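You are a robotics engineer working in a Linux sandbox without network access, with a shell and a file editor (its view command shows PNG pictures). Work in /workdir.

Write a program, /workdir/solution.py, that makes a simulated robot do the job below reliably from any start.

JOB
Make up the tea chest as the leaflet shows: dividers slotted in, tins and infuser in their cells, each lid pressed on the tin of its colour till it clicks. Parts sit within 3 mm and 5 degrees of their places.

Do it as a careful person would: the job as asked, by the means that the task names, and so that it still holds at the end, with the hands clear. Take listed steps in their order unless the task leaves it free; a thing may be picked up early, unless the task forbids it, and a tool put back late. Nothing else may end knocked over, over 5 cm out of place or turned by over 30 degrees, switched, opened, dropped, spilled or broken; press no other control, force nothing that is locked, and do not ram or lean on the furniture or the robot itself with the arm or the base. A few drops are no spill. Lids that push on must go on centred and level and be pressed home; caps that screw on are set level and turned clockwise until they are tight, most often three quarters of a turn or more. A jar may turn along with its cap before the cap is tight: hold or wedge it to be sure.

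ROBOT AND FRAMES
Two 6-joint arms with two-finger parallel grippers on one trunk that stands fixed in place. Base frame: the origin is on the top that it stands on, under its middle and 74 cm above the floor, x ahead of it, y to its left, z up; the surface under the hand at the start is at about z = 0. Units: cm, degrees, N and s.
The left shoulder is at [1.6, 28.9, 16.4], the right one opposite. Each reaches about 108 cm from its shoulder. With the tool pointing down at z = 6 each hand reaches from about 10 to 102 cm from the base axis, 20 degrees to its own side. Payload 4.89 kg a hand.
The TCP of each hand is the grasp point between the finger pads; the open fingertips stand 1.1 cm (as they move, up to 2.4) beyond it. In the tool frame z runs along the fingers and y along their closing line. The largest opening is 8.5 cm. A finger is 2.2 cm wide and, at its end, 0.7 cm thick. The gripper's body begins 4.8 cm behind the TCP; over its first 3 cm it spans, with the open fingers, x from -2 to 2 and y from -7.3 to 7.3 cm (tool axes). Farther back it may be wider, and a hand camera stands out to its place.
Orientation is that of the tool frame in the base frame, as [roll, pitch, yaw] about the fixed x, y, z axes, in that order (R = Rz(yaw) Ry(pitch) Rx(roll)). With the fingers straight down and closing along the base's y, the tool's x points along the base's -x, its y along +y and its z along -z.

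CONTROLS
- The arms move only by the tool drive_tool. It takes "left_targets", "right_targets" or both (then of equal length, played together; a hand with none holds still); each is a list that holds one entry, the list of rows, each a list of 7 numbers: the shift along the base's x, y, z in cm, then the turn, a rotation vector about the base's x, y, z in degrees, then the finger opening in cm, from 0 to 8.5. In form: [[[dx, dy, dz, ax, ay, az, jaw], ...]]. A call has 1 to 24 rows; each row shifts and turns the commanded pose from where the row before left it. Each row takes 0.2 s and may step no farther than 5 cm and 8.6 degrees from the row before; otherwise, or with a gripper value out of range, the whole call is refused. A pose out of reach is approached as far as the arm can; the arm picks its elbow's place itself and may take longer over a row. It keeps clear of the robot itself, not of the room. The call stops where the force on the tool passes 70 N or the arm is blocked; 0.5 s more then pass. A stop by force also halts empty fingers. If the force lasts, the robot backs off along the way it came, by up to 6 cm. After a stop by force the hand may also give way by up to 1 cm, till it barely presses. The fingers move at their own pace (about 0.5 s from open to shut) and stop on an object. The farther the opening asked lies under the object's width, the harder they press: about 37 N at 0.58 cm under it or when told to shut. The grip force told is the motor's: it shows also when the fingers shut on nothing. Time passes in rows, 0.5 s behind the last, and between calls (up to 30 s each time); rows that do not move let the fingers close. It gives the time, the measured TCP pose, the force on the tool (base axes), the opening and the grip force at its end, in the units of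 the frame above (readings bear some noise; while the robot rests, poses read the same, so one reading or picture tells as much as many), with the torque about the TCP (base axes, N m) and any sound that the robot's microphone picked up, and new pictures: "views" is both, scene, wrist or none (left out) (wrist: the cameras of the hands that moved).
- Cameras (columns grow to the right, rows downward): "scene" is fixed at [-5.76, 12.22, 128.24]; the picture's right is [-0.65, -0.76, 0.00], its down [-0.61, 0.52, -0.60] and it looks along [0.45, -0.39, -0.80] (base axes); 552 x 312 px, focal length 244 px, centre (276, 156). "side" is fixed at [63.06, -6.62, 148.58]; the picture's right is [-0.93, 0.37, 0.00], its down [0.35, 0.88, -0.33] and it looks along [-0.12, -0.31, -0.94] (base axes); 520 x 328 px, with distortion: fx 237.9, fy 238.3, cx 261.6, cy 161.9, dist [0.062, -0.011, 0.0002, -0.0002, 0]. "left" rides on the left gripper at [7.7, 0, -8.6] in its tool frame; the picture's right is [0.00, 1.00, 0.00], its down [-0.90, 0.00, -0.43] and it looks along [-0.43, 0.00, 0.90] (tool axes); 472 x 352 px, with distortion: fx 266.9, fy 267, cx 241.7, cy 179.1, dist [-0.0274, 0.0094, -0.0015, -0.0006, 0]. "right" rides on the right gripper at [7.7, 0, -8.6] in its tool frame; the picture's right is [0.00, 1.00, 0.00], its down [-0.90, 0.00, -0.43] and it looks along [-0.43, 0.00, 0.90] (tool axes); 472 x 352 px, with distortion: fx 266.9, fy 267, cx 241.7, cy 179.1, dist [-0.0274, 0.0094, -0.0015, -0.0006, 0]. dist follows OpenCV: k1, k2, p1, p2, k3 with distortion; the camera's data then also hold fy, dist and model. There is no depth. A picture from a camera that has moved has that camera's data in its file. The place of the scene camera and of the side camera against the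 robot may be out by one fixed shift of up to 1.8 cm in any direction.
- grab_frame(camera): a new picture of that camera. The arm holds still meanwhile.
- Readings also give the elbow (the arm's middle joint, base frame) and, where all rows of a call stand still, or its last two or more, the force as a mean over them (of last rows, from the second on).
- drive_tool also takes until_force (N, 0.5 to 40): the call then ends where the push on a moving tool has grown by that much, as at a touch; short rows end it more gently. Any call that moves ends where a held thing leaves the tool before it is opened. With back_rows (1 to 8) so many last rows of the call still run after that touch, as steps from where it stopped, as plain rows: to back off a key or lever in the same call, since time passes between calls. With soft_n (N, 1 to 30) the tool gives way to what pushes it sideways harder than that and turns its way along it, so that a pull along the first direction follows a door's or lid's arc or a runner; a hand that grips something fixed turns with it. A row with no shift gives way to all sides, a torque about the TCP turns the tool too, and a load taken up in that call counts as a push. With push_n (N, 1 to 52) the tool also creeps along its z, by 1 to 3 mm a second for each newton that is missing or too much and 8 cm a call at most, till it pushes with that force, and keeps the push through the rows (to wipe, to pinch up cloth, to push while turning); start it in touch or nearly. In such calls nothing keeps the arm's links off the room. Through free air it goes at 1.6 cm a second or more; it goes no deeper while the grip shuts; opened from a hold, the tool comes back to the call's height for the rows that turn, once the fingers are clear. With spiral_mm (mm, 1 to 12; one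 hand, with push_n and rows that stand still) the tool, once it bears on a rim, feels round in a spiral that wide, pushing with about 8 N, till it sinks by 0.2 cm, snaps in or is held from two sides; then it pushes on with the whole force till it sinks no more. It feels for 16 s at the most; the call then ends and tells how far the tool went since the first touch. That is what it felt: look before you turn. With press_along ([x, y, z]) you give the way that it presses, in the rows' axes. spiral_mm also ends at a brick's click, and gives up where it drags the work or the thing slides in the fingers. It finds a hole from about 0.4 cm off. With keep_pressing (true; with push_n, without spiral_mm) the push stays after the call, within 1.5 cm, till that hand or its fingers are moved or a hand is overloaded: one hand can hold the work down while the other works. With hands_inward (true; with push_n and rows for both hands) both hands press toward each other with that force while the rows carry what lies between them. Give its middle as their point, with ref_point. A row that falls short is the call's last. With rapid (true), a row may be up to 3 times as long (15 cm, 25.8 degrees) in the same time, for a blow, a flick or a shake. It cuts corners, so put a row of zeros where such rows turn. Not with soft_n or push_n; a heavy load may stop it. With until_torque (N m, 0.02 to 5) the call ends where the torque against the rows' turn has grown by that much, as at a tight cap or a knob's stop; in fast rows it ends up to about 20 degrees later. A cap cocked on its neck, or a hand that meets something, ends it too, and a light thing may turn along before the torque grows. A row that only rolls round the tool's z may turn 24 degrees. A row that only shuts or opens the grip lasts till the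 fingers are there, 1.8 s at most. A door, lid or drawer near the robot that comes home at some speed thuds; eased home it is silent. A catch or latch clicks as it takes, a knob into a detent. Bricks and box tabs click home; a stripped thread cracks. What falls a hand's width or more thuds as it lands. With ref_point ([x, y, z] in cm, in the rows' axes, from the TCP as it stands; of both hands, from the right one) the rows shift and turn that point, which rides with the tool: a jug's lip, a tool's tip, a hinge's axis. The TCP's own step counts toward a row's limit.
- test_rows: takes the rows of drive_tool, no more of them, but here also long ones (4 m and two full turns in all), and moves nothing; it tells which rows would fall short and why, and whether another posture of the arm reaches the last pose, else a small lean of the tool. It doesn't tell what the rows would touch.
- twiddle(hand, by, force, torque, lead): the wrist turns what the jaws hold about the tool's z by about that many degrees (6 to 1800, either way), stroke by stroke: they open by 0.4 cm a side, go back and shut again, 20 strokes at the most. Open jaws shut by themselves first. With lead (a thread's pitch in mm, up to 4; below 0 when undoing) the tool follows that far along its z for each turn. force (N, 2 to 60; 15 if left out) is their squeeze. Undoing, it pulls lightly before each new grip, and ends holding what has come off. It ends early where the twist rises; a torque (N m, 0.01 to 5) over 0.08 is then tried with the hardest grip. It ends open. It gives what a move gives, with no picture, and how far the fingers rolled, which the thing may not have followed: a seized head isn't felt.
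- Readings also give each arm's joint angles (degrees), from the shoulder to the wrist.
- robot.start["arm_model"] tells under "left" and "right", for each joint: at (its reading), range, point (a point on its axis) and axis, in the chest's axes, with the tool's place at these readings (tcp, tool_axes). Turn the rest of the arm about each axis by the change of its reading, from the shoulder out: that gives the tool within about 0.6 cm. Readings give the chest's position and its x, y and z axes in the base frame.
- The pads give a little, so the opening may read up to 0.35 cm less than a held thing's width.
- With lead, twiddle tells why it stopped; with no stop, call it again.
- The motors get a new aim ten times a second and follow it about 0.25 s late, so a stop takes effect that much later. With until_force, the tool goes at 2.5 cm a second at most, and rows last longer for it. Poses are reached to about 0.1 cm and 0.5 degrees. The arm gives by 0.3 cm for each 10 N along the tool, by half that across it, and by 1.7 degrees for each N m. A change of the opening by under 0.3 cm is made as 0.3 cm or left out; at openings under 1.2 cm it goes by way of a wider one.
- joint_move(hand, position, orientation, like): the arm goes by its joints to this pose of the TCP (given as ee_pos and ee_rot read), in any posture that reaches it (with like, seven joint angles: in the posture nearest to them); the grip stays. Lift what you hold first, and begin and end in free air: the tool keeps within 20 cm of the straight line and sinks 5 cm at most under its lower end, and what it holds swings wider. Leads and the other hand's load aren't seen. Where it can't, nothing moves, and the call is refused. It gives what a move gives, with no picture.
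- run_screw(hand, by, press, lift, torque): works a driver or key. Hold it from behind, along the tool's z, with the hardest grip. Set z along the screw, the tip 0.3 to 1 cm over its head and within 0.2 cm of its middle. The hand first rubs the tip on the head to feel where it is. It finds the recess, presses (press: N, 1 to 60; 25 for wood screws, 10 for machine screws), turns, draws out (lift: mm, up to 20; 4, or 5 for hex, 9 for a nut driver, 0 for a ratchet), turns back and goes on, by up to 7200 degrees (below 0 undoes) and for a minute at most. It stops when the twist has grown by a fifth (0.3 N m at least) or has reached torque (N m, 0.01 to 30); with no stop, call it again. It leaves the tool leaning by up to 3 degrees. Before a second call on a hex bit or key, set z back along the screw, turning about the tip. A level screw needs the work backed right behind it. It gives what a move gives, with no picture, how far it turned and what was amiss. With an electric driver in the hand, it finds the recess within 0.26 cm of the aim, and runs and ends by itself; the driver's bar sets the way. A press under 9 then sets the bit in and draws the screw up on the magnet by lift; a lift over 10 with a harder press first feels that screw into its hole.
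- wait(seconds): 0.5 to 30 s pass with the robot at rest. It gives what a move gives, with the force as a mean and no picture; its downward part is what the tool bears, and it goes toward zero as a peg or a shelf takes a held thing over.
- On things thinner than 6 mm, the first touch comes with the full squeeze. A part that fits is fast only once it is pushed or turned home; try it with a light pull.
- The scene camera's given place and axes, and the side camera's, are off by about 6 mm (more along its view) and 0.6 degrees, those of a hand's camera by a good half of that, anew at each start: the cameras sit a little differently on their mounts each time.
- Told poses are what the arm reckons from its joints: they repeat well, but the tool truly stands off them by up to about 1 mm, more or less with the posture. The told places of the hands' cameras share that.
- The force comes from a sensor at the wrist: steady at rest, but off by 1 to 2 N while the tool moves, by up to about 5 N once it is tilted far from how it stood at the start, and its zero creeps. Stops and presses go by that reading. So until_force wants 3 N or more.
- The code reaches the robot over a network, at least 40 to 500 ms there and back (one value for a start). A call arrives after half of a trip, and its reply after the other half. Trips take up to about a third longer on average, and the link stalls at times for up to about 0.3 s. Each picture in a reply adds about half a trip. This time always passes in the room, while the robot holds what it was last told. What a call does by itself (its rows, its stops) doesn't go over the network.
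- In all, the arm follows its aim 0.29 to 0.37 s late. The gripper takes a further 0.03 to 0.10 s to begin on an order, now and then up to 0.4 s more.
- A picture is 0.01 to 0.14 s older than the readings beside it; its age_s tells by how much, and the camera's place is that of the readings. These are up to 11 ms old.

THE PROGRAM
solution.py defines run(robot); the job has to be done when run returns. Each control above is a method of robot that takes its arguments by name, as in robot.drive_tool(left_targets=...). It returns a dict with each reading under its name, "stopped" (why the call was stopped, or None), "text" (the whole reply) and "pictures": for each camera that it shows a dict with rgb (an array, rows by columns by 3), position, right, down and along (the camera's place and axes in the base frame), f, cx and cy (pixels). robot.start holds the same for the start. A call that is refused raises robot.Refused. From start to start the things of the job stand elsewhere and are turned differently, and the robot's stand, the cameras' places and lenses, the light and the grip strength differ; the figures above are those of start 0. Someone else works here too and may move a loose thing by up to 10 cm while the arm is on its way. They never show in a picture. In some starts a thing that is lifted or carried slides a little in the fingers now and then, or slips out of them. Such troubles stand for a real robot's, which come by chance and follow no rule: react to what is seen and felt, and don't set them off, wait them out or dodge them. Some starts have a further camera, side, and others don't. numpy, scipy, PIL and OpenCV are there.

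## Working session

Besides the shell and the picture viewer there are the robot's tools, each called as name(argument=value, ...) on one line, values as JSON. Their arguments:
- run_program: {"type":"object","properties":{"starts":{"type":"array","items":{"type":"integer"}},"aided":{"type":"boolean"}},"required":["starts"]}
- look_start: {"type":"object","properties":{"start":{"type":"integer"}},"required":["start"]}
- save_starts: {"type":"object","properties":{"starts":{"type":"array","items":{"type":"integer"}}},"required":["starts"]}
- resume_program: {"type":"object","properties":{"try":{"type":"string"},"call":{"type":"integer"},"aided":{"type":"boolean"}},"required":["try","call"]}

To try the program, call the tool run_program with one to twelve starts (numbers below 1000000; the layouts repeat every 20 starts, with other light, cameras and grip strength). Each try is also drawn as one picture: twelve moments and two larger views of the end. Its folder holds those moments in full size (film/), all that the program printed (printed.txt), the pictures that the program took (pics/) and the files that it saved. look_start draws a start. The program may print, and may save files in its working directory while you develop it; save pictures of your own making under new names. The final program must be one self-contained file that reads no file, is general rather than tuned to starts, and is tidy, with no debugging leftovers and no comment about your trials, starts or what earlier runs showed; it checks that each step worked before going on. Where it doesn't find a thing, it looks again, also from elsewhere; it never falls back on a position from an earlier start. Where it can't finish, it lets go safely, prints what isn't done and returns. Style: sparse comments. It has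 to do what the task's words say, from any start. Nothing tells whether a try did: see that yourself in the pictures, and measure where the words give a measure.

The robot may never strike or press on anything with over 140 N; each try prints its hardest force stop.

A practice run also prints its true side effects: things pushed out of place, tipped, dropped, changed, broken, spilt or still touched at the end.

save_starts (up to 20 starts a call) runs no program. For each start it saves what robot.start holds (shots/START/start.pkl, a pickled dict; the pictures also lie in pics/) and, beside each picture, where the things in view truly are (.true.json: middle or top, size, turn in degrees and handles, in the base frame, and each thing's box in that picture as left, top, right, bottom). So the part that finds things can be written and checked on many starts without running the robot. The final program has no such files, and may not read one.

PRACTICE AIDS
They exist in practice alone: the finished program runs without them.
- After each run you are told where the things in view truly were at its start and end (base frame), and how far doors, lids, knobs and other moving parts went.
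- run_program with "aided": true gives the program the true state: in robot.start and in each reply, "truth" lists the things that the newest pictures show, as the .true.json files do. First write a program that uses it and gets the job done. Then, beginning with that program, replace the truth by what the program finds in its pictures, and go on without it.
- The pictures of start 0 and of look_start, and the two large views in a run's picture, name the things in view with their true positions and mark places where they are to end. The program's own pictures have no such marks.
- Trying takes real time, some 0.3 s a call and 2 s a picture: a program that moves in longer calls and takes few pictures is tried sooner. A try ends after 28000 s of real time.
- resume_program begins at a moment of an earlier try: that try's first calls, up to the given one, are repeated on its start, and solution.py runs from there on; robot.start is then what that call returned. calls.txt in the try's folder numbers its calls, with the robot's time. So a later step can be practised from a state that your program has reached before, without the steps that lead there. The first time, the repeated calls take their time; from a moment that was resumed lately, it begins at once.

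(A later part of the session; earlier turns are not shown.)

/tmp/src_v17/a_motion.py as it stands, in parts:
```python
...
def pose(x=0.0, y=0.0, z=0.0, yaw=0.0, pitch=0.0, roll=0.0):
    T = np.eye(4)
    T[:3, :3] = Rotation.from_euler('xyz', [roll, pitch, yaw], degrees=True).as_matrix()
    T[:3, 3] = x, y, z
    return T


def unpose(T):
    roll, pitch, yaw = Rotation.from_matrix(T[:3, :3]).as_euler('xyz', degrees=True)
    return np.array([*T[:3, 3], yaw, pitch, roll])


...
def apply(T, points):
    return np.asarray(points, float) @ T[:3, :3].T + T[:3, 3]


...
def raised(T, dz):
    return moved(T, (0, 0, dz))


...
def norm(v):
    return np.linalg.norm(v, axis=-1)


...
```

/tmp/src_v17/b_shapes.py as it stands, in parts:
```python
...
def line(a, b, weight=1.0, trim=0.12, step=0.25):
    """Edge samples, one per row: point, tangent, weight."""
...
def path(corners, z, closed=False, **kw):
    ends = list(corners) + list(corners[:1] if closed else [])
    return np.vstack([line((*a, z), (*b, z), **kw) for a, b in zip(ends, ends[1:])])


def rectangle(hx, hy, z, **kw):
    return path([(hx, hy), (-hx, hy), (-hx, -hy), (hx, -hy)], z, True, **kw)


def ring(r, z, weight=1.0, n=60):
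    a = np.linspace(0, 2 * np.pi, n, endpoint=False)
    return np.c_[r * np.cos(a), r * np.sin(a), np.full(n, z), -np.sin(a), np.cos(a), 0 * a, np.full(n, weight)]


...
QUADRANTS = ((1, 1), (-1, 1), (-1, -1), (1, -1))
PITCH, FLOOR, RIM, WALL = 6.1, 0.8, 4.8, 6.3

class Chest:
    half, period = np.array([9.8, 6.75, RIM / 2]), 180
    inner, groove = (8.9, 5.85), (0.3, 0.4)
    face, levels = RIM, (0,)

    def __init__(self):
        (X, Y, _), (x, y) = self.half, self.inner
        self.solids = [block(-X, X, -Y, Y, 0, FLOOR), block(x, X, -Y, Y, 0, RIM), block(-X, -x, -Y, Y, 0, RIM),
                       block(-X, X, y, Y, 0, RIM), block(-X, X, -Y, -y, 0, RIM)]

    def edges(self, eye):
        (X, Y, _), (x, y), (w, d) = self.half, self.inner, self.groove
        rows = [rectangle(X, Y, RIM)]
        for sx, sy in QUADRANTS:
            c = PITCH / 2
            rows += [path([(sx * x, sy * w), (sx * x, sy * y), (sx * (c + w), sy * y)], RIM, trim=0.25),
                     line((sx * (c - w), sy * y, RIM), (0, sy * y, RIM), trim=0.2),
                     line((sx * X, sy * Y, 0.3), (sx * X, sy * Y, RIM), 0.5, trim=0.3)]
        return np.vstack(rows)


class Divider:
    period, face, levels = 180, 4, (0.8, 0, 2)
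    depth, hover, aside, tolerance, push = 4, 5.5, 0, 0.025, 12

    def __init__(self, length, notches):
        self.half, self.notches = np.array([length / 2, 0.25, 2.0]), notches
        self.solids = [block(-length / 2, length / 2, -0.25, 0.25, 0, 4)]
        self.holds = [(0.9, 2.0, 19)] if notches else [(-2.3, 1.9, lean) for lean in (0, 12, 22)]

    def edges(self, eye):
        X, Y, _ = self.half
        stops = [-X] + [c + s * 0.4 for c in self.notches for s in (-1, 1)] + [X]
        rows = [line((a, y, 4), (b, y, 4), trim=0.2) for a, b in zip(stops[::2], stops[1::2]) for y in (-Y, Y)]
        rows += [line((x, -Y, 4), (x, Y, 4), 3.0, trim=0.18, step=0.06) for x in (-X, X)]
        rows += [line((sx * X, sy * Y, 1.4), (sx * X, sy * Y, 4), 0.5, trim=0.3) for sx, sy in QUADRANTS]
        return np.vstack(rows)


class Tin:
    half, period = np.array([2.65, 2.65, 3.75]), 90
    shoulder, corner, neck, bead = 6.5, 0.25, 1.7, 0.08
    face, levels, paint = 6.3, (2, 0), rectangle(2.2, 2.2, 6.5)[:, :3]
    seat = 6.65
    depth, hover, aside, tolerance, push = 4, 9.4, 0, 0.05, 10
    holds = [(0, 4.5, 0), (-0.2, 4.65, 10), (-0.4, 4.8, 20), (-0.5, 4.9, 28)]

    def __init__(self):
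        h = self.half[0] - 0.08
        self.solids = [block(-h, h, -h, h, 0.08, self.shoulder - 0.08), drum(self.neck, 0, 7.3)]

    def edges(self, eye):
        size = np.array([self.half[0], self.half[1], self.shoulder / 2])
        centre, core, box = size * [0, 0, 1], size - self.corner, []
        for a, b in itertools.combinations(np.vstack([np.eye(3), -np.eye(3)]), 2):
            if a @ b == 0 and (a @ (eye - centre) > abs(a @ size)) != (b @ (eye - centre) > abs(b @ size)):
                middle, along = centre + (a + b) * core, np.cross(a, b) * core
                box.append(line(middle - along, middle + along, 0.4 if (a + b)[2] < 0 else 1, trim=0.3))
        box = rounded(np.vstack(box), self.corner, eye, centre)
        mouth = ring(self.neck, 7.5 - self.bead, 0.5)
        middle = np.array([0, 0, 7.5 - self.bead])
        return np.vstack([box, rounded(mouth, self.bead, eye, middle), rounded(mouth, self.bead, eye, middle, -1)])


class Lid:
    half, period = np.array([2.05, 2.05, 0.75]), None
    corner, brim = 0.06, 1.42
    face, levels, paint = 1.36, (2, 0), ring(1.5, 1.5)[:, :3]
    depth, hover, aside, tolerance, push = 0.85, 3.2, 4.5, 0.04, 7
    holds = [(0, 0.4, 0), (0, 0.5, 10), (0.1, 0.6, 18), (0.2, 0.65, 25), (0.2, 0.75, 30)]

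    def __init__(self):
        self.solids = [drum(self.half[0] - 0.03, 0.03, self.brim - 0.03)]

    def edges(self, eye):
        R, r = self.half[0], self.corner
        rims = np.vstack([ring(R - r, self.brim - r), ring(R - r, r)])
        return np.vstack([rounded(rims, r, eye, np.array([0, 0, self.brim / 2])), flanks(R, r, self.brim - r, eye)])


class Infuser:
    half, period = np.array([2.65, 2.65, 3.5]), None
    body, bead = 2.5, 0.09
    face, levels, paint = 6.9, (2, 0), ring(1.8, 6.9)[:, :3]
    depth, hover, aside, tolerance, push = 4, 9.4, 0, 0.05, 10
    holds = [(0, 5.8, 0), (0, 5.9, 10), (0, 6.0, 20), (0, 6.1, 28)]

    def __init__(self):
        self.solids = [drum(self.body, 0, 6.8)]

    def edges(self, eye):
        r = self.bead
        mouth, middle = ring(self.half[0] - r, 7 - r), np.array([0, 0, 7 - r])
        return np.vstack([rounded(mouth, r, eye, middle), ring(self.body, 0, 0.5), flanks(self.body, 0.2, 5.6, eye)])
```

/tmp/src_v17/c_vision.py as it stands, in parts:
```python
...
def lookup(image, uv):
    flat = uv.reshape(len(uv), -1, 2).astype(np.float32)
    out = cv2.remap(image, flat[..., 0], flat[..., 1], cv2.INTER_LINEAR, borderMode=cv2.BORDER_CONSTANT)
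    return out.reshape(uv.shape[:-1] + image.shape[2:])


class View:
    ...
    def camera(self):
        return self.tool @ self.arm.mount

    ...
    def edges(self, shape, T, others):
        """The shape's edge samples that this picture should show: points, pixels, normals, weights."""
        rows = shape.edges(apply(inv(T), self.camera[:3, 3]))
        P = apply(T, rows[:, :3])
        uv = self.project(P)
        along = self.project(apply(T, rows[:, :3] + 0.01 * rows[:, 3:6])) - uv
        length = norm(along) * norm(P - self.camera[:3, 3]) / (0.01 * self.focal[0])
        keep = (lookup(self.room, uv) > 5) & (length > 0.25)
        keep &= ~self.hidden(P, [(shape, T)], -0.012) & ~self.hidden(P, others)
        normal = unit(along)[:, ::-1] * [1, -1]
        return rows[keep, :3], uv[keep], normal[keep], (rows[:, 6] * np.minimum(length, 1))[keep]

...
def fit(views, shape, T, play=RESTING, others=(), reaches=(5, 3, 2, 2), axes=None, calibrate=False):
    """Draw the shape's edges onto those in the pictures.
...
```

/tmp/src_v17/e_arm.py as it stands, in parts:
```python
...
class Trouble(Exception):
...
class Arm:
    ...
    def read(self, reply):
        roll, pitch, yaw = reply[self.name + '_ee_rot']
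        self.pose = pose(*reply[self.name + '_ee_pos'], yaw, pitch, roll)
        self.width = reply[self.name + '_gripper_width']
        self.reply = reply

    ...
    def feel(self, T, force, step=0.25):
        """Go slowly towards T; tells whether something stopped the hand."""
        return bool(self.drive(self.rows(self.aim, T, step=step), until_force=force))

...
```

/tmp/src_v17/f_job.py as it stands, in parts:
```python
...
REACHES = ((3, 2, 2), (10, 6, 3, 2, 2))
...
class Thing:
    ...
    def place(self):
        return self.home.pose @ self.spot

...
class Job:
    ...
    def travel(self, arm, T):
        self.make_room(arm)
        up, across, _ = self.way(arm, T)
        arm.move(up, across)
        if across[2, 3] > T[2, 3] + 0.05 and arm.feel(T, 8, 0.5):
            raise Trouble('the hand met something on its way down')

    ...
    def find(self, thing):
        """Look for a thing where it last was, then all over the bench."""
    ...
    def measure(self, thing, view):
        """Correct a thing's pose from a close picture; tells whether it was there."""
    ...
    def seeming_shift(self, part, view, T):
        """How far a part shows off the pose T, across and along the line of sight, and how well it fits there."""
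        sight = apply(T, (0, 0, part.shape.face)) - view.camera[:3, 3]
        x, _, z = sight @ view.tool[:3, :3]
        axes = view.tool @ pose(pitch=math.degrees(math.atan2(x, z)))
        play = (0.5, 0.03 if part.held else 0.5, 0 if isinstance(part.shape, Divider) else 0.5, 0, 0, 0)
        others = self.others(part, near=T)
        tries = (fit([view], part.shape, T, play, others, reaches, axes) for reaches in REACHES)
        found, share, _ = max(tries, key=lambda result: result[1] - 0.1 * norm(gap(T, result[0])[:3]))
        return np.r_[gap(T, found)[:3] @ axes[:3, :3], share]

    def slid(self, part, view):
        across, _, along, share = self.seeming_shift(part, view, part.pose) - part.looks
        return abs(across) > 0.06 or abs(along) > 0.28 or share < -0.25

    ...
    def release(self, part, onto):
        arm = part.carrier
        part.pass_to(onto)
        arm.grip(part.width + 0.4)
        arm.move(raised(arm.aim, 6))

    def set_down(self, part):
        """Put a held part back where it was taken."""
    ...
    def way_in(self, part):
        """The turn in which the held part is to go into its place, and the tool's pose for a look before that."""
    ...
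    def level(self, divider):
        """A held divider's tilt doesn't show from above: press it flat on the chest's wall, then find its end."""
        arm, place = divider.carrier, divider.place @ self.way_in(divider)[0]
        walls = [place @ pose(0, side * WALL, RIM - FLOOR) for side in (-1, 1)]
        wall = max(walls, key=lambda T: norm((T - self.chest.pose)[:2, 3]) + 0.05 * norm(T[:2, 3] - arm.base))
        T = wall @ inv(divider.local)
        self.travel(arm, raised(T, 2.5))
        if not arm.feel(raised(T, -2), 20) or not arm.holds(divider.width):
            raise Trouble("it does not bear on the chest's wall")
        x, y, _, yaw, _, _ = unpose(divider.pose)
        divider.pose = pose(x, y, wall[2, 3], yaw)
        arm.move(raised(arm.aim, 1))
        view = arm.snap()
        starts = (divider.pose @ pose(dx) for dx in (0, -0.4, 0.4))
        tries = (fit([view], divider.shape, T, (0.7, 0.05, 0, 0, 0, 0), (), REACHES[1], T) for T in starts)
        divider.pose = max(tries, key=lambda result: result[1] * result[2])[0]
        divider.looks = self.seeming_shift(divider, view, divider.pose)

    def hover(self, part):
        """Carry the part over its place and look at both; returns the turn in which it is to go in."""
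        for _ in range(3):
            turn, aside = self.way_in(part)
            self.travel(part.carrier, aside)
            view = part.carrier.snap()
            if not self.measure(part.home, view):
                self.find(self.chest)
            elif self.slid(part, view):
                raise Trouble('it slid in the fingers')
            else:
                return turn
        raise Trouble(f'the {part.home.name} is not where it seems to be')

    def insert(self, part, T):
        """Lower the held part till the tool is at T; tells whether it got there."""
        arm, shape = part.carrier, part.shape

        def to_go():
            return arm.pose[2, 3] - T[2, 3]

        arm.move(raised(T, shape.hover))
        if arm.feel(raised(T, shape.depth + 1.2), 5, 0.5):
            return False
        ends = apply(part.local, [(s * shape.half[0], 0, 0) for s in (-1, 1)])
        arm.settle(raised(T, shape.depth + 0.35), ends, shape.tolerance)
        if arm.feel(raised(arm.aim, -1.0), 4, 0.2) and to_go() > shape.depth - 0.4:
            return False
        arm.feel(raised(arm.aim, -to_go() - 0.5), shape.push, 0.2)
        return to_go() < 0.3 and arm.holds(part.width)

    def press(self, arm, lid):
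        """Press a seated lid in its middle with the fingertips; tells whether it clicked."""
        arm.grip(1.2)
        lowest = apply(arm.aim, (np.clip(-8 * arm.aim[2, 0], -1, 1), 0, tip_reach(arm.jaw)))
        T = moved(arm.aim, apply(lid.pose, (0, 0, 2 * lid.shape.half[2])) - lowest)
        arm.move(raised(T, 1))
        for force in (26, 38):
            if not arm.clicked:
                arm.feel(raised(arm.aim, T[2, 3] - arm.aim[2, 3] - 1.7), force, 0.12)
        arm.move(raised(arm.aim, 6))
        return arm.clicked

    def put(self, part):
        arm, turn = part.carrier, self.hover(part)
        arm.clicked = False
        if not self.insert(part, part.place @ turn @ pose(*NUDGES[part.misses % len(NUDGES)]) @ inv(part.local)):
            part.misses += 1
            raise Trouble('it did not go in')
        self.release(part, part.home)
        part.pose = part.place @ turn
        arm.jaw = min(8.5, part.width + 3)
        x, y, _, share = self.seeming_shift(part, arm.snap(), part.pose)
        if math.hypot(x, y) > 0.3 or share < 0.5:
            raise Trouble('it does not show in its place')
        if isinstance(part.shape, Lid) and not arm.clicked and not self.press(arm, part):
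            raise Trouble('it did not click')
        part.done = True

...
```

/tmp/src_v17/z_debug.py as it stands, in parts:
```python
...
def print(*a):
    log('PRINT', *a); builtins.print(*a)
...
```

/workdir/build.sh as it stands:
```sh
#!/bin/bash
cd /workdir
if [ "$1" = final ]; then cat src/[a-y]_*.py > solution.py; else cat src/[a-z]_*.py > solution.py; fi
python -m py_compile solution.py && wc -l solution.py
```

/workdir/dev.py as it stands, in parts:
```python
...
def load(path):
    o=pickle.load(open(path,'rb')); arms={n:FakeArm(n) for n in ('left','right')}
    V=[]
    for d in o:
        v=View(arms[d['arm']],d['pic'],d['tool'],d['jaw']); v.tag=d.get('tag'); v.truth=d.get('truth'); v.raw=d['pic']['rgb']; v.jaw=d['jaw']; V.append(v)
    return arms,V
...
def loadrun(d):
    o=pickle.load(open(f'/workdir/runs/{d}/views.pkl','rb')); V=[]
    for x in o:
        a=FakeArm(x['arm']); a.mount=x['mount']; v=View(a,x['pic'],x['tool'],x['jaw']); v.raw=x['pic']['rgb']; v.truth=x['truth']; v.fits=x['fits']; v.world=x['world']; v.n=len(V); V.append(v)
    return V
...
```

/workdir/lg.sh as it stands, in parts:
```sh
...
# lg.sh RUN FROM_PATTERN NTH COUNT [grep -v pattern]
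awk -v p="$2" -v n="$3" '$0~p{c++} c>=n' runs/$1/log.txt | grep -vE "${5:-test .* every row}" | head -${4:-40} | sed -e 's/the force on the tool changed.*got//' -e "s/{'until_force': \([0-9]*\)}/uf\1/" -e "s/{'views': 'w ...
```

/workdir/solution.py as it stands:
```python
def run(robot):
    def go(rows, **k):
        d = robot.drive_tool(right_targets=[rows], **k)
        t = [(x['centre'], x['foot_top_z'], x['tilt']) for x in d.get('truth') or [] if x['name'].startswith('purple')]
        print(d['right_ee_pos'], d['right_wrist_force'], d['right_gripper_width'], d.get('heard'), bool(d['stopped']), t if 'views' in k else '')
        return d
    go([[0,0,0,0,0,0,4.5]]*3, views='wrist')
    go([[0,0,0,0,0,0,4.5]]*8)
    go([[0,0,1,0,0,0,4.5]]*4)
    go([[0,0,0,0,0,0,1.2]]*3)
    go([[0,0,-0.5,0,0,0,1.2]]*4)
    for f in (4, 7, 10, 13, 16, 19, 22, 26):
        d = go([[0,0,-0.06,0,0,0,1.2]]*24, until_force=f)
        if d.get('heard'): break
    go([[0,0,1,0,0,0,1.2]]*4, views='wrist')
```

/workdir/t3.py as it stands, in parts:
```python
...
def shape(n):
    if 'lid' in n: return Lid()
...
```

```bash
cd /workdir && sed -n 585,745p runs/017_start6/log.txt | grep -E "view|fit|APPARENT|settled|until_force': 4|PRINT|TILT" | sed -e 's/  */ /g' -e "s/{'until_force': \([0-9]*\)}/uf\1/" -e 's/stopped in row/STOP/; s/(right hand).*//' | cut -c1-170
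```

```text
 #242 t505 r 2 [0. 0. 0.] {'views': 'wrist'} -> [ 24.86 -24.1 10.15 15.1 0. 0.1 ] w 6.57 g 0.1 F [-0.1, 0.3, 1.2] M [-0.02, -0.05, 0.0] 
 view 51
 fit Lid [51] [ 24.91 -24.05 2. 0. 0. 0. ] d [ 0.03 0.09 -0. 0. 0. 0. ] share 0.80 seen 90
 fit Lid [51] [ 24.91 -24.05 2. 0. 0. 0. ] d [ 0.03 0.08 -0. 0. 0. 0. ] share 0.80 seen 90
 #246 t512 r 2 [0. 0. 0.] {'views': 'wrist'} -> [ 24.92 -24.07 4.63 15.1 0. 0.1 ] w 4.07 g 29.9 F [-0.3, 0.0, 1.4] M [0.0, -0.05, 0.01] 
 view 52 ('truth-belief', array([-0.01, -0.03, 0.05]), 'tilt', 0, [2.0, 3.5])
 fit Lid [52] [ 24.91 -24.05 2. 0.1 0.03 0.1 ] d [-0. 0.01 0. -0. 0. -0. ] share 0.61 seen 58
 fit Lid [52] [ 24.99 -24.05 1.88 0.1 0.03 0.1 ] d [ 0.08 0.01 -0.12 0. -0. -0. ] share 0.75 seen 58
 fit Lid [52] [ 24.99 -24.05 1.89 0.1 0.03 0.1 ] d [ 0.08 0.01 -0.12 0. -0. -0. ] share 0.75 seen 58
 APPARENT blue lid held [ 0.01 -0.01 0.14 0.75]
 #250 t520 r 2 [0. 0. 0.] {'views': 'wrist'} -> [31.58 3.42 13.21 72.3 0. 0.2 ] w 4.07 g 30.7 F [-0.2, -0.4, 0.4] M [0.09, -0.06, -0.02] 
 view 53 ('truth-belief', array([ 0.04, -0.02, -0.03]), 'tilt', 0, [10.6, 12.1])
 fit Tin [53] [ 30.31 -0.76 0.78 -47.03 0. 0. ] d [0.03 0.08 0. 0. 0. 0.63] share 0.79 seen 118
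 fit Tin [53] [ 30.31 -0.76 0.78 -47.07 0. 0. ] d [0.03 0.08 0. 0. 0. 0.59] share 0.79 seen 118
 fit Lid [53] [31.59 3.49 10.45 57.3 0.05 0.19] d [ 0.03 0.07 -0.13 0. -0. 0. ] share 0.80 seen 58
 fit Lid [53] [31.59 3.49 10.45 57.3 0.05 0.19] d [ 0.03 0.07 -0.13 0. -0. 0. ] share 0.80 seen 58
 APPARENT blue lid held [ 0.02 -0.01 0.15 0.8 ]
 settled in 1 miss [[-0.019, 0.024, -0.011], [-0.005, 0.015, -0.009]] [ 0.18 0.26 -0.23]
 #254 t526 r 5 [ 0. 0. -1.] uf4 -> [30.33 -0.74 10.81 73.2 0. -0.3 ] w 4.07 g 30.4 F [-0.1, 0.1, 1.1] M [-0.01, -0.05, 0.0] STOP 4 
PRINT blue lid: it did not go in
 #264 t546 r 2 [0. 0. 0.] {'views': 'wrist'} -> [ 24.92 -24.04 10.2 15.2 0.1 -0.2 ] w 6.65 g 0.1 F [-0.2, -0.2, 1.0] M [0.05, -0.05, 0.01] 
 view 54
 fit Lid [54] [ 24.95 -24.02 2. 0. 0. 0. ] d [ 0.04 0.02 -0. 0. 0. 0. ] share 0.77 seen 89
 fit Lid [54] [ 24.95 -24.03 2. 0. 0. 0. ] d [ 0.04 0.02 -0. 0. 0. 0. ] share 0.77 seen 89
 #268 t554 r 2 [0. 0. 0.] {'views': 'wrist'} -> [ 24.96 -24.02 4.57 15.2 0.1 -0.2 ] w 4.07 g 31.1 F [-0.1, 0.2, 1.4] M [-0.04, -0.04, 0.03] 
 view 55 ('truth-belief', array([-0.05, 0.03, 0.05]), 'tilt', 0, [2.0, 3.5])
 fit Lid [55] [ 24.95 -24.03 2. 0.2 -0.05 -0.19] d [-0. 0. -0. -0. -0. 0.] share 0.62 seen 57
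 fit Lid [55] [ 25.01 -24.02 1.85 0.2 -0.05 -0.19] d [ 0.06 0.01 -0.15 -0. 0. -0. ] share 0.75 seen 58
 fit Lid [55] [ 25.01 -24.02 1.85 0.2 -0.05 -0.19] d [ 0.06 0.01 -0.15 -0. 0. -0. ] share 0.75 seen 58
 APPARENT blue lid held [ 0.04 -0.01 0.15 0.75]
 #272 t561 r 2 [0. 0. 0.] {'views': 'wrist'} -> [31.61 3.62 13.11 73. -0.1 -0.4 ] w 4.07 g 31.0 F [-0.2, -0.7, 1.0] M [0.1, -0.06, 0.0] 
 view 56 ('truth-belief', array([-0.02, -0.01, 0.01]), 'tilt', 0, [10.5, 12.0])
 fit Tin [56] [ 30.33 -0.76 0.79 -47.55 0. 0. ] d [ 0.02 -0. 0. 0. 0. -0.51] share 0.80 seen 118
 fit Tin [56] [ 30.33 -0.76 0.79 -47.59 0. 0. ] d [ 0.02 -0. 0. 0. 0. -0.56] share 0.81 seen 118
 fit Lid [56] [31.64 3.66 10.38 58. -0.3 -0.33] d [ 0.02 0.05 -0.16 0. -0. -0. ] share 0.81 seen 58
 fit Lid [56] [31.64 3.66 10.38 58. -0.3 -0.33] d [ 0.02 0.05 -0.16 0. -0. -0. ] share 0.81 seen 58
 APPARENT blue lid held [0.05 0. 0.16 0.81]
 settled in 1 miss [[-0.002, 0.006, -0.032], [0.004, 0.002, -0.036]] [-0.15 -0.16 -0.09]
 #276 t568 r 5 [ 0. 0. -1.] uf4 -> [30.37 -0.73 10.75 72.5 0. 0.2 ] w 4.07 g 30.0 F [-0.2, 0.2, 0.7] M [-0.04, -0.07, 0.01] STOP 4 
PRINT blue lid: it did not go in
 #286 t588 r 2 [0. 0. 0.] {'views': 'wrist'} -> [ 24.95 -24.02 10.07 15.1 -0.2 0.1 ] w 6.65 g 0.0 F [0.1, -0.1, 1.1] M [0.01, -0.02, 0.01] 
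 view 57
 fit Lid [57] [ 24.99 -24.08 2. 0. 0. 0. ] d [ 0.05 -0.05 -0. 0. 0. 0. ] share 0.79 seen 89
 fit Lid [57] [ 24.99 -24.08 2. 0. 0. 0. ] d [ 0.05 -0.06 -0. 0. 0. 0. ] share 0.79 seen 89
 #290 t595 r 2 [0. 0. 0.] {'views': 'wrist'} -> [ 24.97 -24.08 4.68 15. 0.1 -0.1 ] w 4.07 g 30.3 F [0.1, -0.1, 1.1] M [0.03, -0.01, 0.01] 
 view 58 ('truth-belief', array([ 0.01, -0.02, 0.05]), 'tilt', 0, [2.0, 3.5])
 fit Lid [58] [ 24.99 -24.08 2. 0. -0.03 -0.1 ] d [-0. 0. -0. -0. -0. 0.] share 0.68 seen 58
 fit Lid [58] [ 25.04 -24.07 1.89 0. -0.03 -0.1 ] d [ 0.05 0.01 -0.11 -0. -0. 0. ] share 0.76 seen 58
 fit Lid [58] [ 25.04 -24.07 1.88 0. -0.03 -0.1 ] d [ 0.05 0.01 -0.11 -0. -0. 0. ] share 0.76 seen 58
 APPARENT blue lid held [ 0.03 -0.01 0.12 0.76]
 #294 t602 r 2 [0. 0. 0.] {'views': 'wrist'} -> [31.71 3.51 13.31 72.3 0.4 -0.1 ] w 4.07 g 29.7 F [0.0, -0.6, 0.4] M [0.08, -0.06, 0.01] 
 view 59 ('truth-belief', array([-0.01, -0.02, 0.02]), 'tilt', 0, [10.6, 12.2])
 fit Tin [59] [ 30.33 -0.77 0.79 -47.59 0. 0. ] d [ 0. -0.01 0.01 0. 0. 0.01] share 0.80 seen 128
 fit Tin [59] [ 30.33 -0.77 0.79 -47.6 0. 0. ] d [ 0. -0.01 0.01 0. 0. -0.01] share 0.80 seen 128
 fit Lid [59] [31.72 3.56 10.5 57.3 0.26 -0.17] d [ 0.01 0.05 -0.13 0. -0. 0. ] share 0.82 seen 58
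 fit Lid [59] [31.72 3.56 10.5 57.3 0.26 -0.17] d [ 0.01 0.05 -0.13 0. -0. 0. ] share 0.82 seen 58
 APPARENT blue lid held [0.04 0. 0.13 0.82]
 settled in 1 miss [[-0.004, -0.031, -0.006], [-0.005, -0.03, -0.022]] [-0.38 -0.2 0.01]
 #298 t608 r 5 [ 0. 0. -1.] uf4 -> [30.4 -0.66 10.84 72.4 -0.2 0.3 ] w 4.07 g 30.3 F [-0.2, -0.3, 0.3] M [0.04, -0.06, 0.0] STOP 5 
 TILTED {'name': 'blue tin lid', 'centre': [30.4, -0.7, 8.9], 'size': [4.1, 4.1, 1.5], 'yaw': -33.0, 'tilt': 6, 'foot_top_z': [7.9, 9.9]}
PRINT blue lid: it did not go in
 TILTED {'name': 'blue tin lid', 'centre': [30.3, -0.7, 15.0], 'size': [4.1, 4.1, 1.5], 'yaw': -33.0, 'tilt': 6, 'foot_top_z': [14.0, 16.0]}
 TILTED {'name': 'blue tin lid', 'centre': [24.9, -24.1, 11.3], 'size': [4.1, 4.1, 1.5], 'yaw': -91.0, 'tilt': 6, 'foot_top_z': [10.3, 12.4]}
 TILTED {'name': 'blue tin lid', 'centre': [25.0, -24.1, 7.3], 'size': [4.1, 4.1, 1.5], 'yaw': -91.0, 'tilt': 6, 'foot_top_z': [6.2, 8.3]}
 #308 t628 r 2 [0. 0. 0.] {'views': 'wrist'} -> [ 25.01 -24.09 10.14 15.1 -0.1 0.1 ] w 6.65 g 0.2 F [-0.2, 0.2, 0.8] M [-0.03, -0.06, 0.0] 
 view 60
 fit Lid [60] [ 24.98 -24.09 1.99 0. 0. 0. ] d [-0.02 -0.01 -0. 0. 0. 0. ] share 0.79 seen 89
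 fit Lid [60] [ 24.97 -24.09 1.99 0. 0. 0. ] d [-0.02 -0.01 -0. 0. 0. 0. ] share 0.78 seen 89
 #312 t636 r 2 [0. 0. 0.] {'views': 'wrist'} -> [ 24.98 -24.07 4.57 15.1 -0.1 0.1 ] w 4.07 g 31.0 F [0.0, 0.2, 1.6] M [-0.04, -0.04, 0.02] 
 view 61 ('truth-belief', array([ 0.03, -0.03, 0.06]), 'tilt', 0, [2.0, 3.5])
 fit Lid [61] [ 24.97 -24.05 1.99 0.1 0.03 0.1 ] d [-0. 0.02 0. -0. 0. 0. ] share 0.60 seen 58
 fit Lid [61] [ 25.06 -24.05 1.86 0.1 0.03 0.1 ] d [ 0.09 0. -0.14 0. -0. 0. ] share 0.76 seen 58
 fit Lid [61] [ 25.06 -24.05 1.86 0.1 0.03 0.1 ] d [ 0.09 0. -0.14 0. -0. 0. ] share 0.75 seen 58
 APPARENT blue lid held [ 0.01 -0.02 0.16 0.76]
 #316 t643 r 2 [0. 0. 0.] {'views': 'wrist'} -> [31.7 3.52 13.14 72.4 0. 0. ] w 4.07 g 30.0 F [0.2, -0.1, 0.5] M [0.01, 0.01, 0.0] 
 view 62 ('truth-belief', array([ 0.02, -0.01, -0.01]), 'tilt', 0, [10.5, 12.1])
 fit Tin [62] [ 30.35 -0.77 0.79 -47.54 0. 0. ] d [0.02 0. 0. 0. 0. 0.05] share 0.80 seen 118
 fit Tin [62] [ 30.35 -0.77 0.79 -47.57 0. 0. ] d [ 0.02 -0. 0. 0. 0. 0.02] share 0.80 seen 118
 fit Lid [62] [31.72 3.59 10.41 57.4 0.1 -0.03] d [ 0.04 0.08 -0.15 0. 0. -0. ] share 0.80 seen 58
 fit Lid [62] [31.72 3.59 10.41 57.4 0.1 -0.03] d [ 0.04 0.08 -0.15 0. 0. -0. ] share 0.80 seen 58
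 APPARENT blue lid held [ 0.02 -0.01 0.17 0.8 ]
```

```bash
cd /workdir && cat > t15.py <<'EOF'
from dev import *
import sys,glob,os
out=[]
for d in sorted(glob.glob(sys.argv[1])):
    if not os.path.exists(d+'/views.pkl'): continue
    V=loadrun(os.path.basename(d))
    for v in V:
        held=[w for w in v.world if w[2] in ('left','right') and 'lid' in w[0]]
        tf=[f for f in v.fits if f[0]=='Tin']
        if not held or not tf or not v.truth: continue
        col=held[0][0].split()[0]
        tl=[t for t in v.truth if t['name']==col+' tin lid']; tt=[t for t in v.truth if t['name']==col+' tea tin']
        if not tl or not tt or tl[0]['tilt']: continue
        Tt=max(tf,key=lambda f:f[4])[3]
        el=np.array(tl[0]['centre'])-apply(held[0][1],(0,0,.75)); et=np.array(tt[0]['centre'])-apply(Tt,(0,0,3.75))
        yaw=unpose(v.tool@DOWN)[3]; R=pose(yaw=yaw)[:3,:3]
        out.append(np.r_[el@R,et@R,(el-et)@R]); 
        print(d[5:],col,round(unpose(v.tool@DOWN)[4]),out[-1].round(2))
out=np.array(out); print(len(out),out.mean(0).round(3),out.std(0).round(3))
EOF
python t15.py 'runs/017_*' | tail -32
```

```text
017_start10 green 0 [ 0.    0.02  0.01 -0.08  0.04  0.05  0.09 -0.02 -0.04]
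017_start10 yellow 10 [ 0.03  0.02  0.02 -0.01  0.04  0.06  0.04 -0.02 -0.04]
017_start10 purple 0 [-0.04  0.01  0.03 -0.06  0.02  0.06  0.01 -0.01 -0.03]
017_start3 red 0 [-0.05  0.04  0.03 -0.09  0.05  0.08  0.04 -0.01 -0.05]
017_start3 green 0 [-0.06 -0.    0.01 -0.08  0.06  0.08  0.02 -0.06 -0.07]
017_start3 yellow 10 [-0.11 -0.02 -0.01 -0.12  0.    0.09  0.01 -0.03 -0.1 ]
017_start3 purple 0 [-0.05  0.03  0.05  0.01  0.    0.09 -0.06  0.03 -0.04]
017_start6 blue 0 [-0.01 -0.04 -0.03 -0.04 -0.01  0.07  0.03 -0.04 -0.1 ]
017_start6 blue 0 [-0.01  0.01  0.01 -0.04  0.01  0.06  0.03 -0.   -0.05]
017_start6 blue 0 [-0.02  0.01  0.02 -0.04  0.02  0.06  0.02 -0.01 -0.03]
017_start6 blue 0 [-0.01 -0.02 -0.01 -0.05  0.04  0.06  0.04 -0.06 -0.07]
017_start6 green 0 [-0.    0.09 -0.02 -0.05  0.03  0.06  0.05  0.06 -0.08]
017_start6 yellow 10 [-0.07  0.03  0.06 -0.    0.07  0.07 -0.06 -0.03 -0.01]
017_start7 red 10 [-0.05 -0.04  0.   -0.05 -0.02  0.07 -0.   -0.02 -0.07]
017_start7 blue 0 [-0.1  -0.02  0.05 -0.05  0.06  0.08 -0.05 -0.08 -0.02]
017_start7 green 0 [-0.14  0.04 -0.01 -0.04  0.04  0.08 -0.1   0.   -0.09]
017_start7 yellow 10 [-0.09  0.03  0.04 -0.02 -0.02  0.08 -0.07  0.05 -0.04]
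017_start7 purple 0 [-0.06 -0.01  0.03 -0.03 -0.03  0.09 -0.04  0.02 -0.06]
017_start8 red 11 [-0.02 -0.07  0.04  0.06 -0.06  0.07 -0.09 -0.01 -0.02]
017_start8 green 0 [ 0.08  0.01 -0.02  0.04 -0.08  0.07  0.05  0.09 -0.09]
017_start8 yellow 18 [ 0.05 -0.02  0.07  0.02 -0.04  0.07  0.03  0.03 -0.01]
21 [-0.034  0.004  0.018 -0.034  0.01   0.071 -0.    -0.006 -0.053] [0.052 0.034 0.028 0.043 0.04  0.012 0.05  0.04  0.028]
```

```bash
cd /workdir && sed -n 312,330p runs/017_start6/log.txt | sed -e 's/  */ /g' | cut -c1-200; cat > t16.py <<'EOF'
from dev import *
import glob,os
for d in sorted(glob.glob(sys.argv[1])):
    if not os.path.exists(d+'/views.pkl'): continue
    o=pickle.load(open(d+'/views.pkl','rb')); last={}
    for i,x in enumerate(o):
        for t in x['truth'] or []:
            if 'short' in t['name']: continue
            c=np.array(t['centre']); k=t['name']
            if k in last and abs(c[2]-last[k][1][2])<0.3 and norm(c-last[k][1])>0.5 and c[2]<6 : print(d,k,last[k],'->',i,c,t['yaw'],t['tilt'])
            last[k]=(i,c,t['yaw'])
EOF
python t16.py 'runs/01[47]_*'
```

```text
 fit Divider [27] [30.59 3.68 0.86 42.52 0. 0. ] d [ 0.11 0.1 0.1 -0. 0. 0. ] share 0.99 seen 72
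 fit Divider [27] [30.59 3.68 0.86 42.52 0. 0. ] d [ 0.11 0.1 0.1 -0. 0. 0. ] share 0.99 seen 72
 APPARENT short divider CHECK [-0.17 0. -0. 0.99]
PICK red tin
 #126 t270 r 23 [ 7.3 -51.99 14.9 ] -> [ 35.96 -50.01 26.06 0.1 0. -0.1 ] w 3.5 g 0.1 F [-0.6, 0.8, 0.7] M [-0.08, -0.08, 0.01] 
 #127 test left every row is in reach
 #128 t274 l 15 [ -9.55 -27.21 -12.04] -> [26.27 22.74 14.08 7.4 0. 0. ] w 7.83 g 0.2 F [0.5, 0.6, 0.7] M [-0.1, 0.07, 0.0] 
 #129 t275 l 2 [0. 0. 0.] {'views': 'wrist'} -> [26.27 22.75 14.08 7.3 0. -0. ] w 7.83 g 0.1 F [0.2, 0.7, 0.7] M [-0.1, 0.03, -0.01] 
 view 28
 fit Tin [28] [26.41 22.79 2. 6.59 0. 0. ] d [ 0.01 0.07 0. 0. 0. -0.87] share 0.90 seen 125
 fit Tin [28] [26.41 22.79 2. 6.6 0. 0. ] d [ 0.01 0.06 0. 0. 0. -0.86] share 0.90 seen 125
 #130 t277 l 5 [ 0.1 0.06 -0.54] -> [26.4 22.78 13.5 6.8 0. -0. ] w 6.73 g 0.0 F [-0.1, 0.4, 0.6] M [-0.06, -0.02, -0.01] 
 #131 t279 l 10 [ 0.01 0.01 -4.98] {'until_force': 6} -> [26.46 22.78 10.33 6.8 0. 0.1 ] w 6.76 g 0.5 F [0.2, -0.2, 1.8] M [0.08, -0.04, -0.02] stopped in row 8 (left hand): the force on the tool chan
PRINT red tin: the fingers met something
RECOVER red tin
 #132 t280 l 3 [0. 0. 0.] -> [26.46 22.78 10.32 6.8 0. 0.1 ] w 7.37 g 0.1 F [-0.5, -0.1, 0.9] M [0.01, -0.06, 0.0] 
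 #133 t282 l 6 [0. 0. 6.] -> [26.36 22.79 16.28 6.8 0. 0.1 ] w 7.37 g 0.1 F [0.4, 0.4, 0.2] M [-0.05, 0.04, -0.02] 
 #134 test left every row is in reach
 #135 t285 l 11 [ 6.55 7.21 16.64] -> [32.95 29.98 32.97 -0.3 25.1 -0.5 ] w 8.51 g 0.1 F [0.1, -0.5, 1.1] M [0.06, -0.11, 0.04] 
runs/014_start0 blue tea tin (35, array([32. , 21.3,  5.8]), -85.0) -> 36 [31.8 20.7  5.8] -84.0 0
runs/017_start3 tea infuser (89, array([42.3, 35. ,  5.5]), -86.0) -> 90 [41.3 28.8  5.5] -99.0 0
runs/017_start6 purple tea tin (27, array([25.1, 32.7,  5.8]), -83.0) -> 28 [26.5 29.1  5.8] -85.0 0
runs/017_start8 green tin lid (57, array([ 26.5, -29.9,   2.8]), -86.0) -> 58 [ 35.2 -34.1   2.8] -69.0 0
```

```bash
cd /workdir && python - <<'EOF'
import re
def sub(path, a, b):
    s=open(path).read(); assert s.count(a)==1,(path,a,s.count(a)); open(path,'w').write(s.replace(a,b))
B='src/b_shapes.py'
sub(B,"""class Chest:
    half, period""","""class Shape:
    \"\"\"half, period: half sizes and symmetry; face, levels: height of its clearest outline, and what it may stand on.

    holds: fingertips' x and z and the tool's lean. depth: how far it sinks into its place.
    \"\"\"
    depth, hover, aside, tolerance, push, pace = 4, 9.4, 0, 0.05, 10, 0.2
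    levels, sunk = (2, 0), -1


class Chest(Shape):
    half, period""")
sub(B,"""class Divider:
    period, face, levels = 180, 4, (0.8, 0, 2)
    depth, hover, aside, tolerance, push = 4, 5.5, 0, 0.025, 12
""","""class Divider(Shape):
    period, face, levels, sunk = 180, 4, (0.8, 0, 2), 2.25
    hover, tolerance, push = 5.5, 0.025, 12
""")
sub(B,"[(0.9, 2.0, 19)]","[(-0.9, 2.0, 19)]")
sub(B,"""        rows += [line((x, -Y, 4), (x, Y, 4), 3.0, trim=0.18, step=0.06) for x in (-X, X)]
        rows += [line((sx * X, sy * Y, 1.4), (sx * X, sy * Y, 4), 0.5, trim=0.3) for sx, sy in QUADRANTS]""",
"""        rows += [line((x, -Y, z), (x, Y, z), 3.0, trim=0.18, step=0.06) for x in (-X, X) for z in (0.05, 4)]
        rows += [line((sx * X, sy * Y, 0), (sx * X, sy * Y, 4), 0.5, trim=0.3) for sx, sy in QUADRANTS]""")
sub(B,"class Tin:","class Tin(Shape):")
sub(B,"""    face, levels, paint = 6.3, (2, 0), rectangle(2.2, 2.2, 6.5)[:, :3]
    seat = 6.65
    depth, hover, aside, tolerance, push = 4, 9.4, 0, 0.05, 10
""","""    face, seat, paint = 6.3, 6.65, rectangle(2.2, 2.2, 6.5)[:, :3]
""")
sub(B,"class Lid:","class Lid(Shape):")
sub(B,"""    face, levels, paint = 1.36, (2, 0), ring(1.5, 1.5)[:, :3]
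    depth, hover, aside, tolerance, push = 0.85, 3.2, 4.5, 0.04, 7
""","""    face, paint = 1.36, ring(1.5, 1.5)[:, :3]
    depth, hover, aside, tolerance, push, pace = 0.85, 3.2, 4.5, 0.03, 4, 0.07
""")
sub(B,"class Infuser:","class Infuser(Shape):")
sub(B,"""    face, levels, paint = 6.9, (2, 0), ring(1.8, 6.9)[:, :3]
    depth, hover, aside, tolerance, push = 4, 9.4, 0, 0.05, 10
""","""    face, paint = 6.9, ring(1.8, 6.9)[:, :3]
""")
sub('src/c_vision.py',"keep = (lookup(self.room, uv) > 5) & (length > 0.25)","keep = (lookup(self.room, uv) > 5) & (length > 0.25) & (P[:, 2] > shape.sunk)")
J='src/f_job.py'
sub(J,"""        sight = apply(T, (0, 0, part.shape.face)) - view.camera[:3, 3]
        x, _, z = sight @ view.tool[:3, :3]
        axes = view.tool @ pose(pitch=math.degrees(math.atan2(x, z)))
        play = (0.5, 0.03 if part.held else 0.5, 0 if isinstance(part.shape, Divider) else 0.5, 0, 0, 0)
        others""","""        x, _, z = (apply(T, (0, 0, part.shape.face)) - view.camera[:3, 3]) @ view.tool[:3, :3]
        axes, play = view.tool @ pose(pitch=math.degrees(math.atan2(x, z))), (0.5, 0.03 if part.held else 0.5, 0.5)
        if isinstance(part.shape, Divider):
            axes, play = T, (0.5, 0.03, 0) if part.held else (0, 0.5, 0)
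        others""")
sub(J,"tries = (fit([view], part.shape, T, play, others, reaches, axes) for reaches in REACHES)","tries = (fit([view], part.shape, T, play + (0, 0, 0), others, reaches, axes) for reaches in REACHES)")
sub(J,"""        arm, place = divider.carrier, divider.place @ self.way_in(divider)[0]
        walls = [place @ pose(0, side * WALL, RIM - FLOOR) for side in (-1, 1)]""",
"""        arm, turn = divider.carrier, self.hover(divider)[0]
        walls = [divider.place @ turn @ pose(0, side * WALL, RIM - FLOOR) for side in (-1, 1)]""")
sub(J,"""        starts = (divider.pose @ pose(dx) for dx in (0, -0.4, 0.4))
        tries = (fit([view], divider.shape, T, (0.7, 0.05, 0, 0, 0, 0), (), REACHES[1], T) for T in starts)
        divider.pose = max(tries, key=lambda result: result[1] * result[2])[0]""",
"""        starts = (divider.pose @ pose(dx) for dx in np.arange(-0.6, 0.7, 0.2))
        tries = [fit([view], divider.shape, T, (0.7, 0.05, 0, 0, 0, 0), (), (5, 3, 2), T) for T in starts]
        divider.pose = max(tries, key=lambda result: result[1] - 0.1 * norm(gap(divider.pose, result[0])[:3]))[0]""")
sub(J,"""        \"\"\"Carry the part over its place and look at both; returns the turn in which it is to go in.\"\"\"""",
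"""        \"\"\"Carry the part over its place and measure that; returns the turn in which it is to go in, and the picture.\"\"\"""")
sub(J,"""            if not self.measure(part.home, view):
                self.find(self.chest)
            elif self.slid(part, view):
                raise Trouble('it slid in the fingers')
            else:
                return turn
""","""            if self.measure(part.home, view):
                return turn, view
            self.find(self.chest)
""")
sub(J,"""        if arm.feel(raised(arm.aim, -1.0), 4, 0.2) and to_go() > shape.depth - 0.4:
            return False
        arm.feel(raised(arm.aim, -to_go() - 0.5), shape.push, 0.2)""","""        if arm.feel(raised(arm.aim, -0.9), 4, 0.12) and to_go() > shape.depth - 0.4:
            return False
        arm.feel(raised(arm.aim, -to_go() - 0.5), shape.push, shape.pace)""")
sub(J,"""        for force in (26, 38):
            if not arm.clicked:
                arm.feel(raised(arm.aim, T[2, 3] - arm.aim[2, 3] - 1.7), force, 0.12)
""","""        for force in (26, 38):
            arm.feel(raised(arm.aim, T[2, 3] - arm.aim[2, 3] - 1.7), force, 0.12)
            if arm.clicked:
                break
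""")
sub(J,"""        arm, turn = part.carrier, self.hover(part)
        arm.clicked = False
""","""        arm = part.carrier
        turn, view = self.hover(part)
        if self.slid(part, view):
            raise Trouble('it slid in the fingers')
        arm.clicked = False
""")
sub(J,"if isinstance(part.shape, Lid) and not arm.clicked and not self.press(arm, part):","if isinstance(part.shape, Lid) and not self.press(arm, part):")
EOF
./build.sh
cat > t17.py <<'EOF'
from dev import *
import glob,os
# level-type fit on every held short-divider picture, started from the true lengthwise place and from wrong ones
for d in sorted(glob.glob(sys.argv[1])):
    if not os.path.exists(d+'/views.pkl'): continue
    V=loadrun(os.path.basename(d)); res=[]
    for v in V:
        held=[w for w in v.world if w[2] in ('left','right') and 'short' in w[0]]
        if not held or not v.truth or held[0][1][2,3]<5: continue
        T=held[0][1]; sh=Divider(12.4,())
        c=apply(T,(0,0,2)); t=min((t for t in v.truth if 'short' in t['name']),key=lambda t:norm(np.array(t['centre'])-c))
        if t['tilt'] or abs(t['centre'][2]-c[2])>0.12: continue
        T=T@pose((np.array(t['centre'])-c)@T[:3,0]); r=[]
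        for off in (-0.5,0,0.5):
            S=T@pose(off)
            tries=[fit([v],sh,U,(0.7,0.05,0,0,0,0),(),(5,3,2),U) for U in (S@pose(dx) for dx in np.arange(-.6,.7,.2))]
            b=max(tries,key=lambda q:q[1]-0.1*norm(gap(S,q[0])[:3]))
            r.append(gap(T,b[0])[:3]@T[:3,0])
        res.append('%d:%s/%.2f'%(v.n,','.join('%.2f'%x for x in r),b[1]))
    print(d,' '.join(res[:12]))
EOF
python t17.py 'runs/017_*'
```

```text
1152 solution.py
runs/017_start10 22:0.00,0.00,0.00/0.84 26:0.02,0.02,0.02/0.85 27:0.03,0.03,0.03/0.79 28:-0.04,-0.04,-0.04/0.80
runs/017_start11 24:-0.04,-0.04,-0.04/0.91 34:-0.01,-0.01,-0.01/0.88 35:0.01,0.01,0.01/0.82 36:0.02,0.02,0.02/0.89 46:-0.02,-0.02,-0.02/0.84 47:-0.08,-0.08,-0.08/0.88 48:-0.09,-0.09,-0.09/0.91 58:0.02,0.02,0.02/0.89 59:-0.01,-0.01,-0.01/0.80 60:0.02,0.02,0.02/0.88 70:-0.05,-0.05,-0.05/0.93 71:-0.07,-0.07,-0.07/0.86
runs/017_start12 22:-0.04,-0.04,-0.04/0.81 32:-0.07,-0.07,-0.07/0.81 33:-0.01,-0.02,-0.01/0.87 34:-0.08,-0.08,-0.07/0.78 44:-0.03,-0.03,-0.03/0.79 45:-0.09,-0.09,-0.09/0.88 46:-0.01,-0.02,-0.02/0.73 56:-0.07,-0.07,-0.07/0.78 66:-0.04,-0.04,-0.04/0.79 67:-0.02,-0.01,-0.02/0.81 68:-0.00,-0.00,-0.00/0.75 69:0.00,0.00,0.00/0.91
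runs/017_start2 
runs/017_start3 41:0.12,0.12,0.12/0.95 42:0.05,0.05,0.05/0.96 46:0.12,0.12,0.12/0.97
runs/017_start6 22:0.12,0.12,0.12/0.96 26:0.11,0.12,0.12/0.93
runs/017_start7 22:0.09,0.09,0.09/0.91 26:0.11,0.11,0.12/0.79
runs/017_start8 30:-0.02,-0.02,-0.02/0.93 34:0.01,0.01,0.01/0.89 35:-0.07,-0.07,-0.07/0.91 36:-0.02,-0.02,-0.02/0.90
```

```bash
cd /workdir && python - <<'EOF'
def sub(path, a, b):
    s=open(path).read(); assert s.count(a)==1,(path,a,s.count(a)); open(path,'w').write(s.replace(a,b))
J='src/f_job.py'
sub(J,"self.hover(divider)[0]","self.hover(divider, 3)[0]")
sub(J,"def hover(self, part):","def hover(self, part, higher=0):")
sub(J,"self.travel(part.carrier, aside)","self.travel(part.carrier, raised(aside, higher))")
EOF
./build.sh; cp -r src /tmp/src_v18
```

```text
1152 solution.py
```

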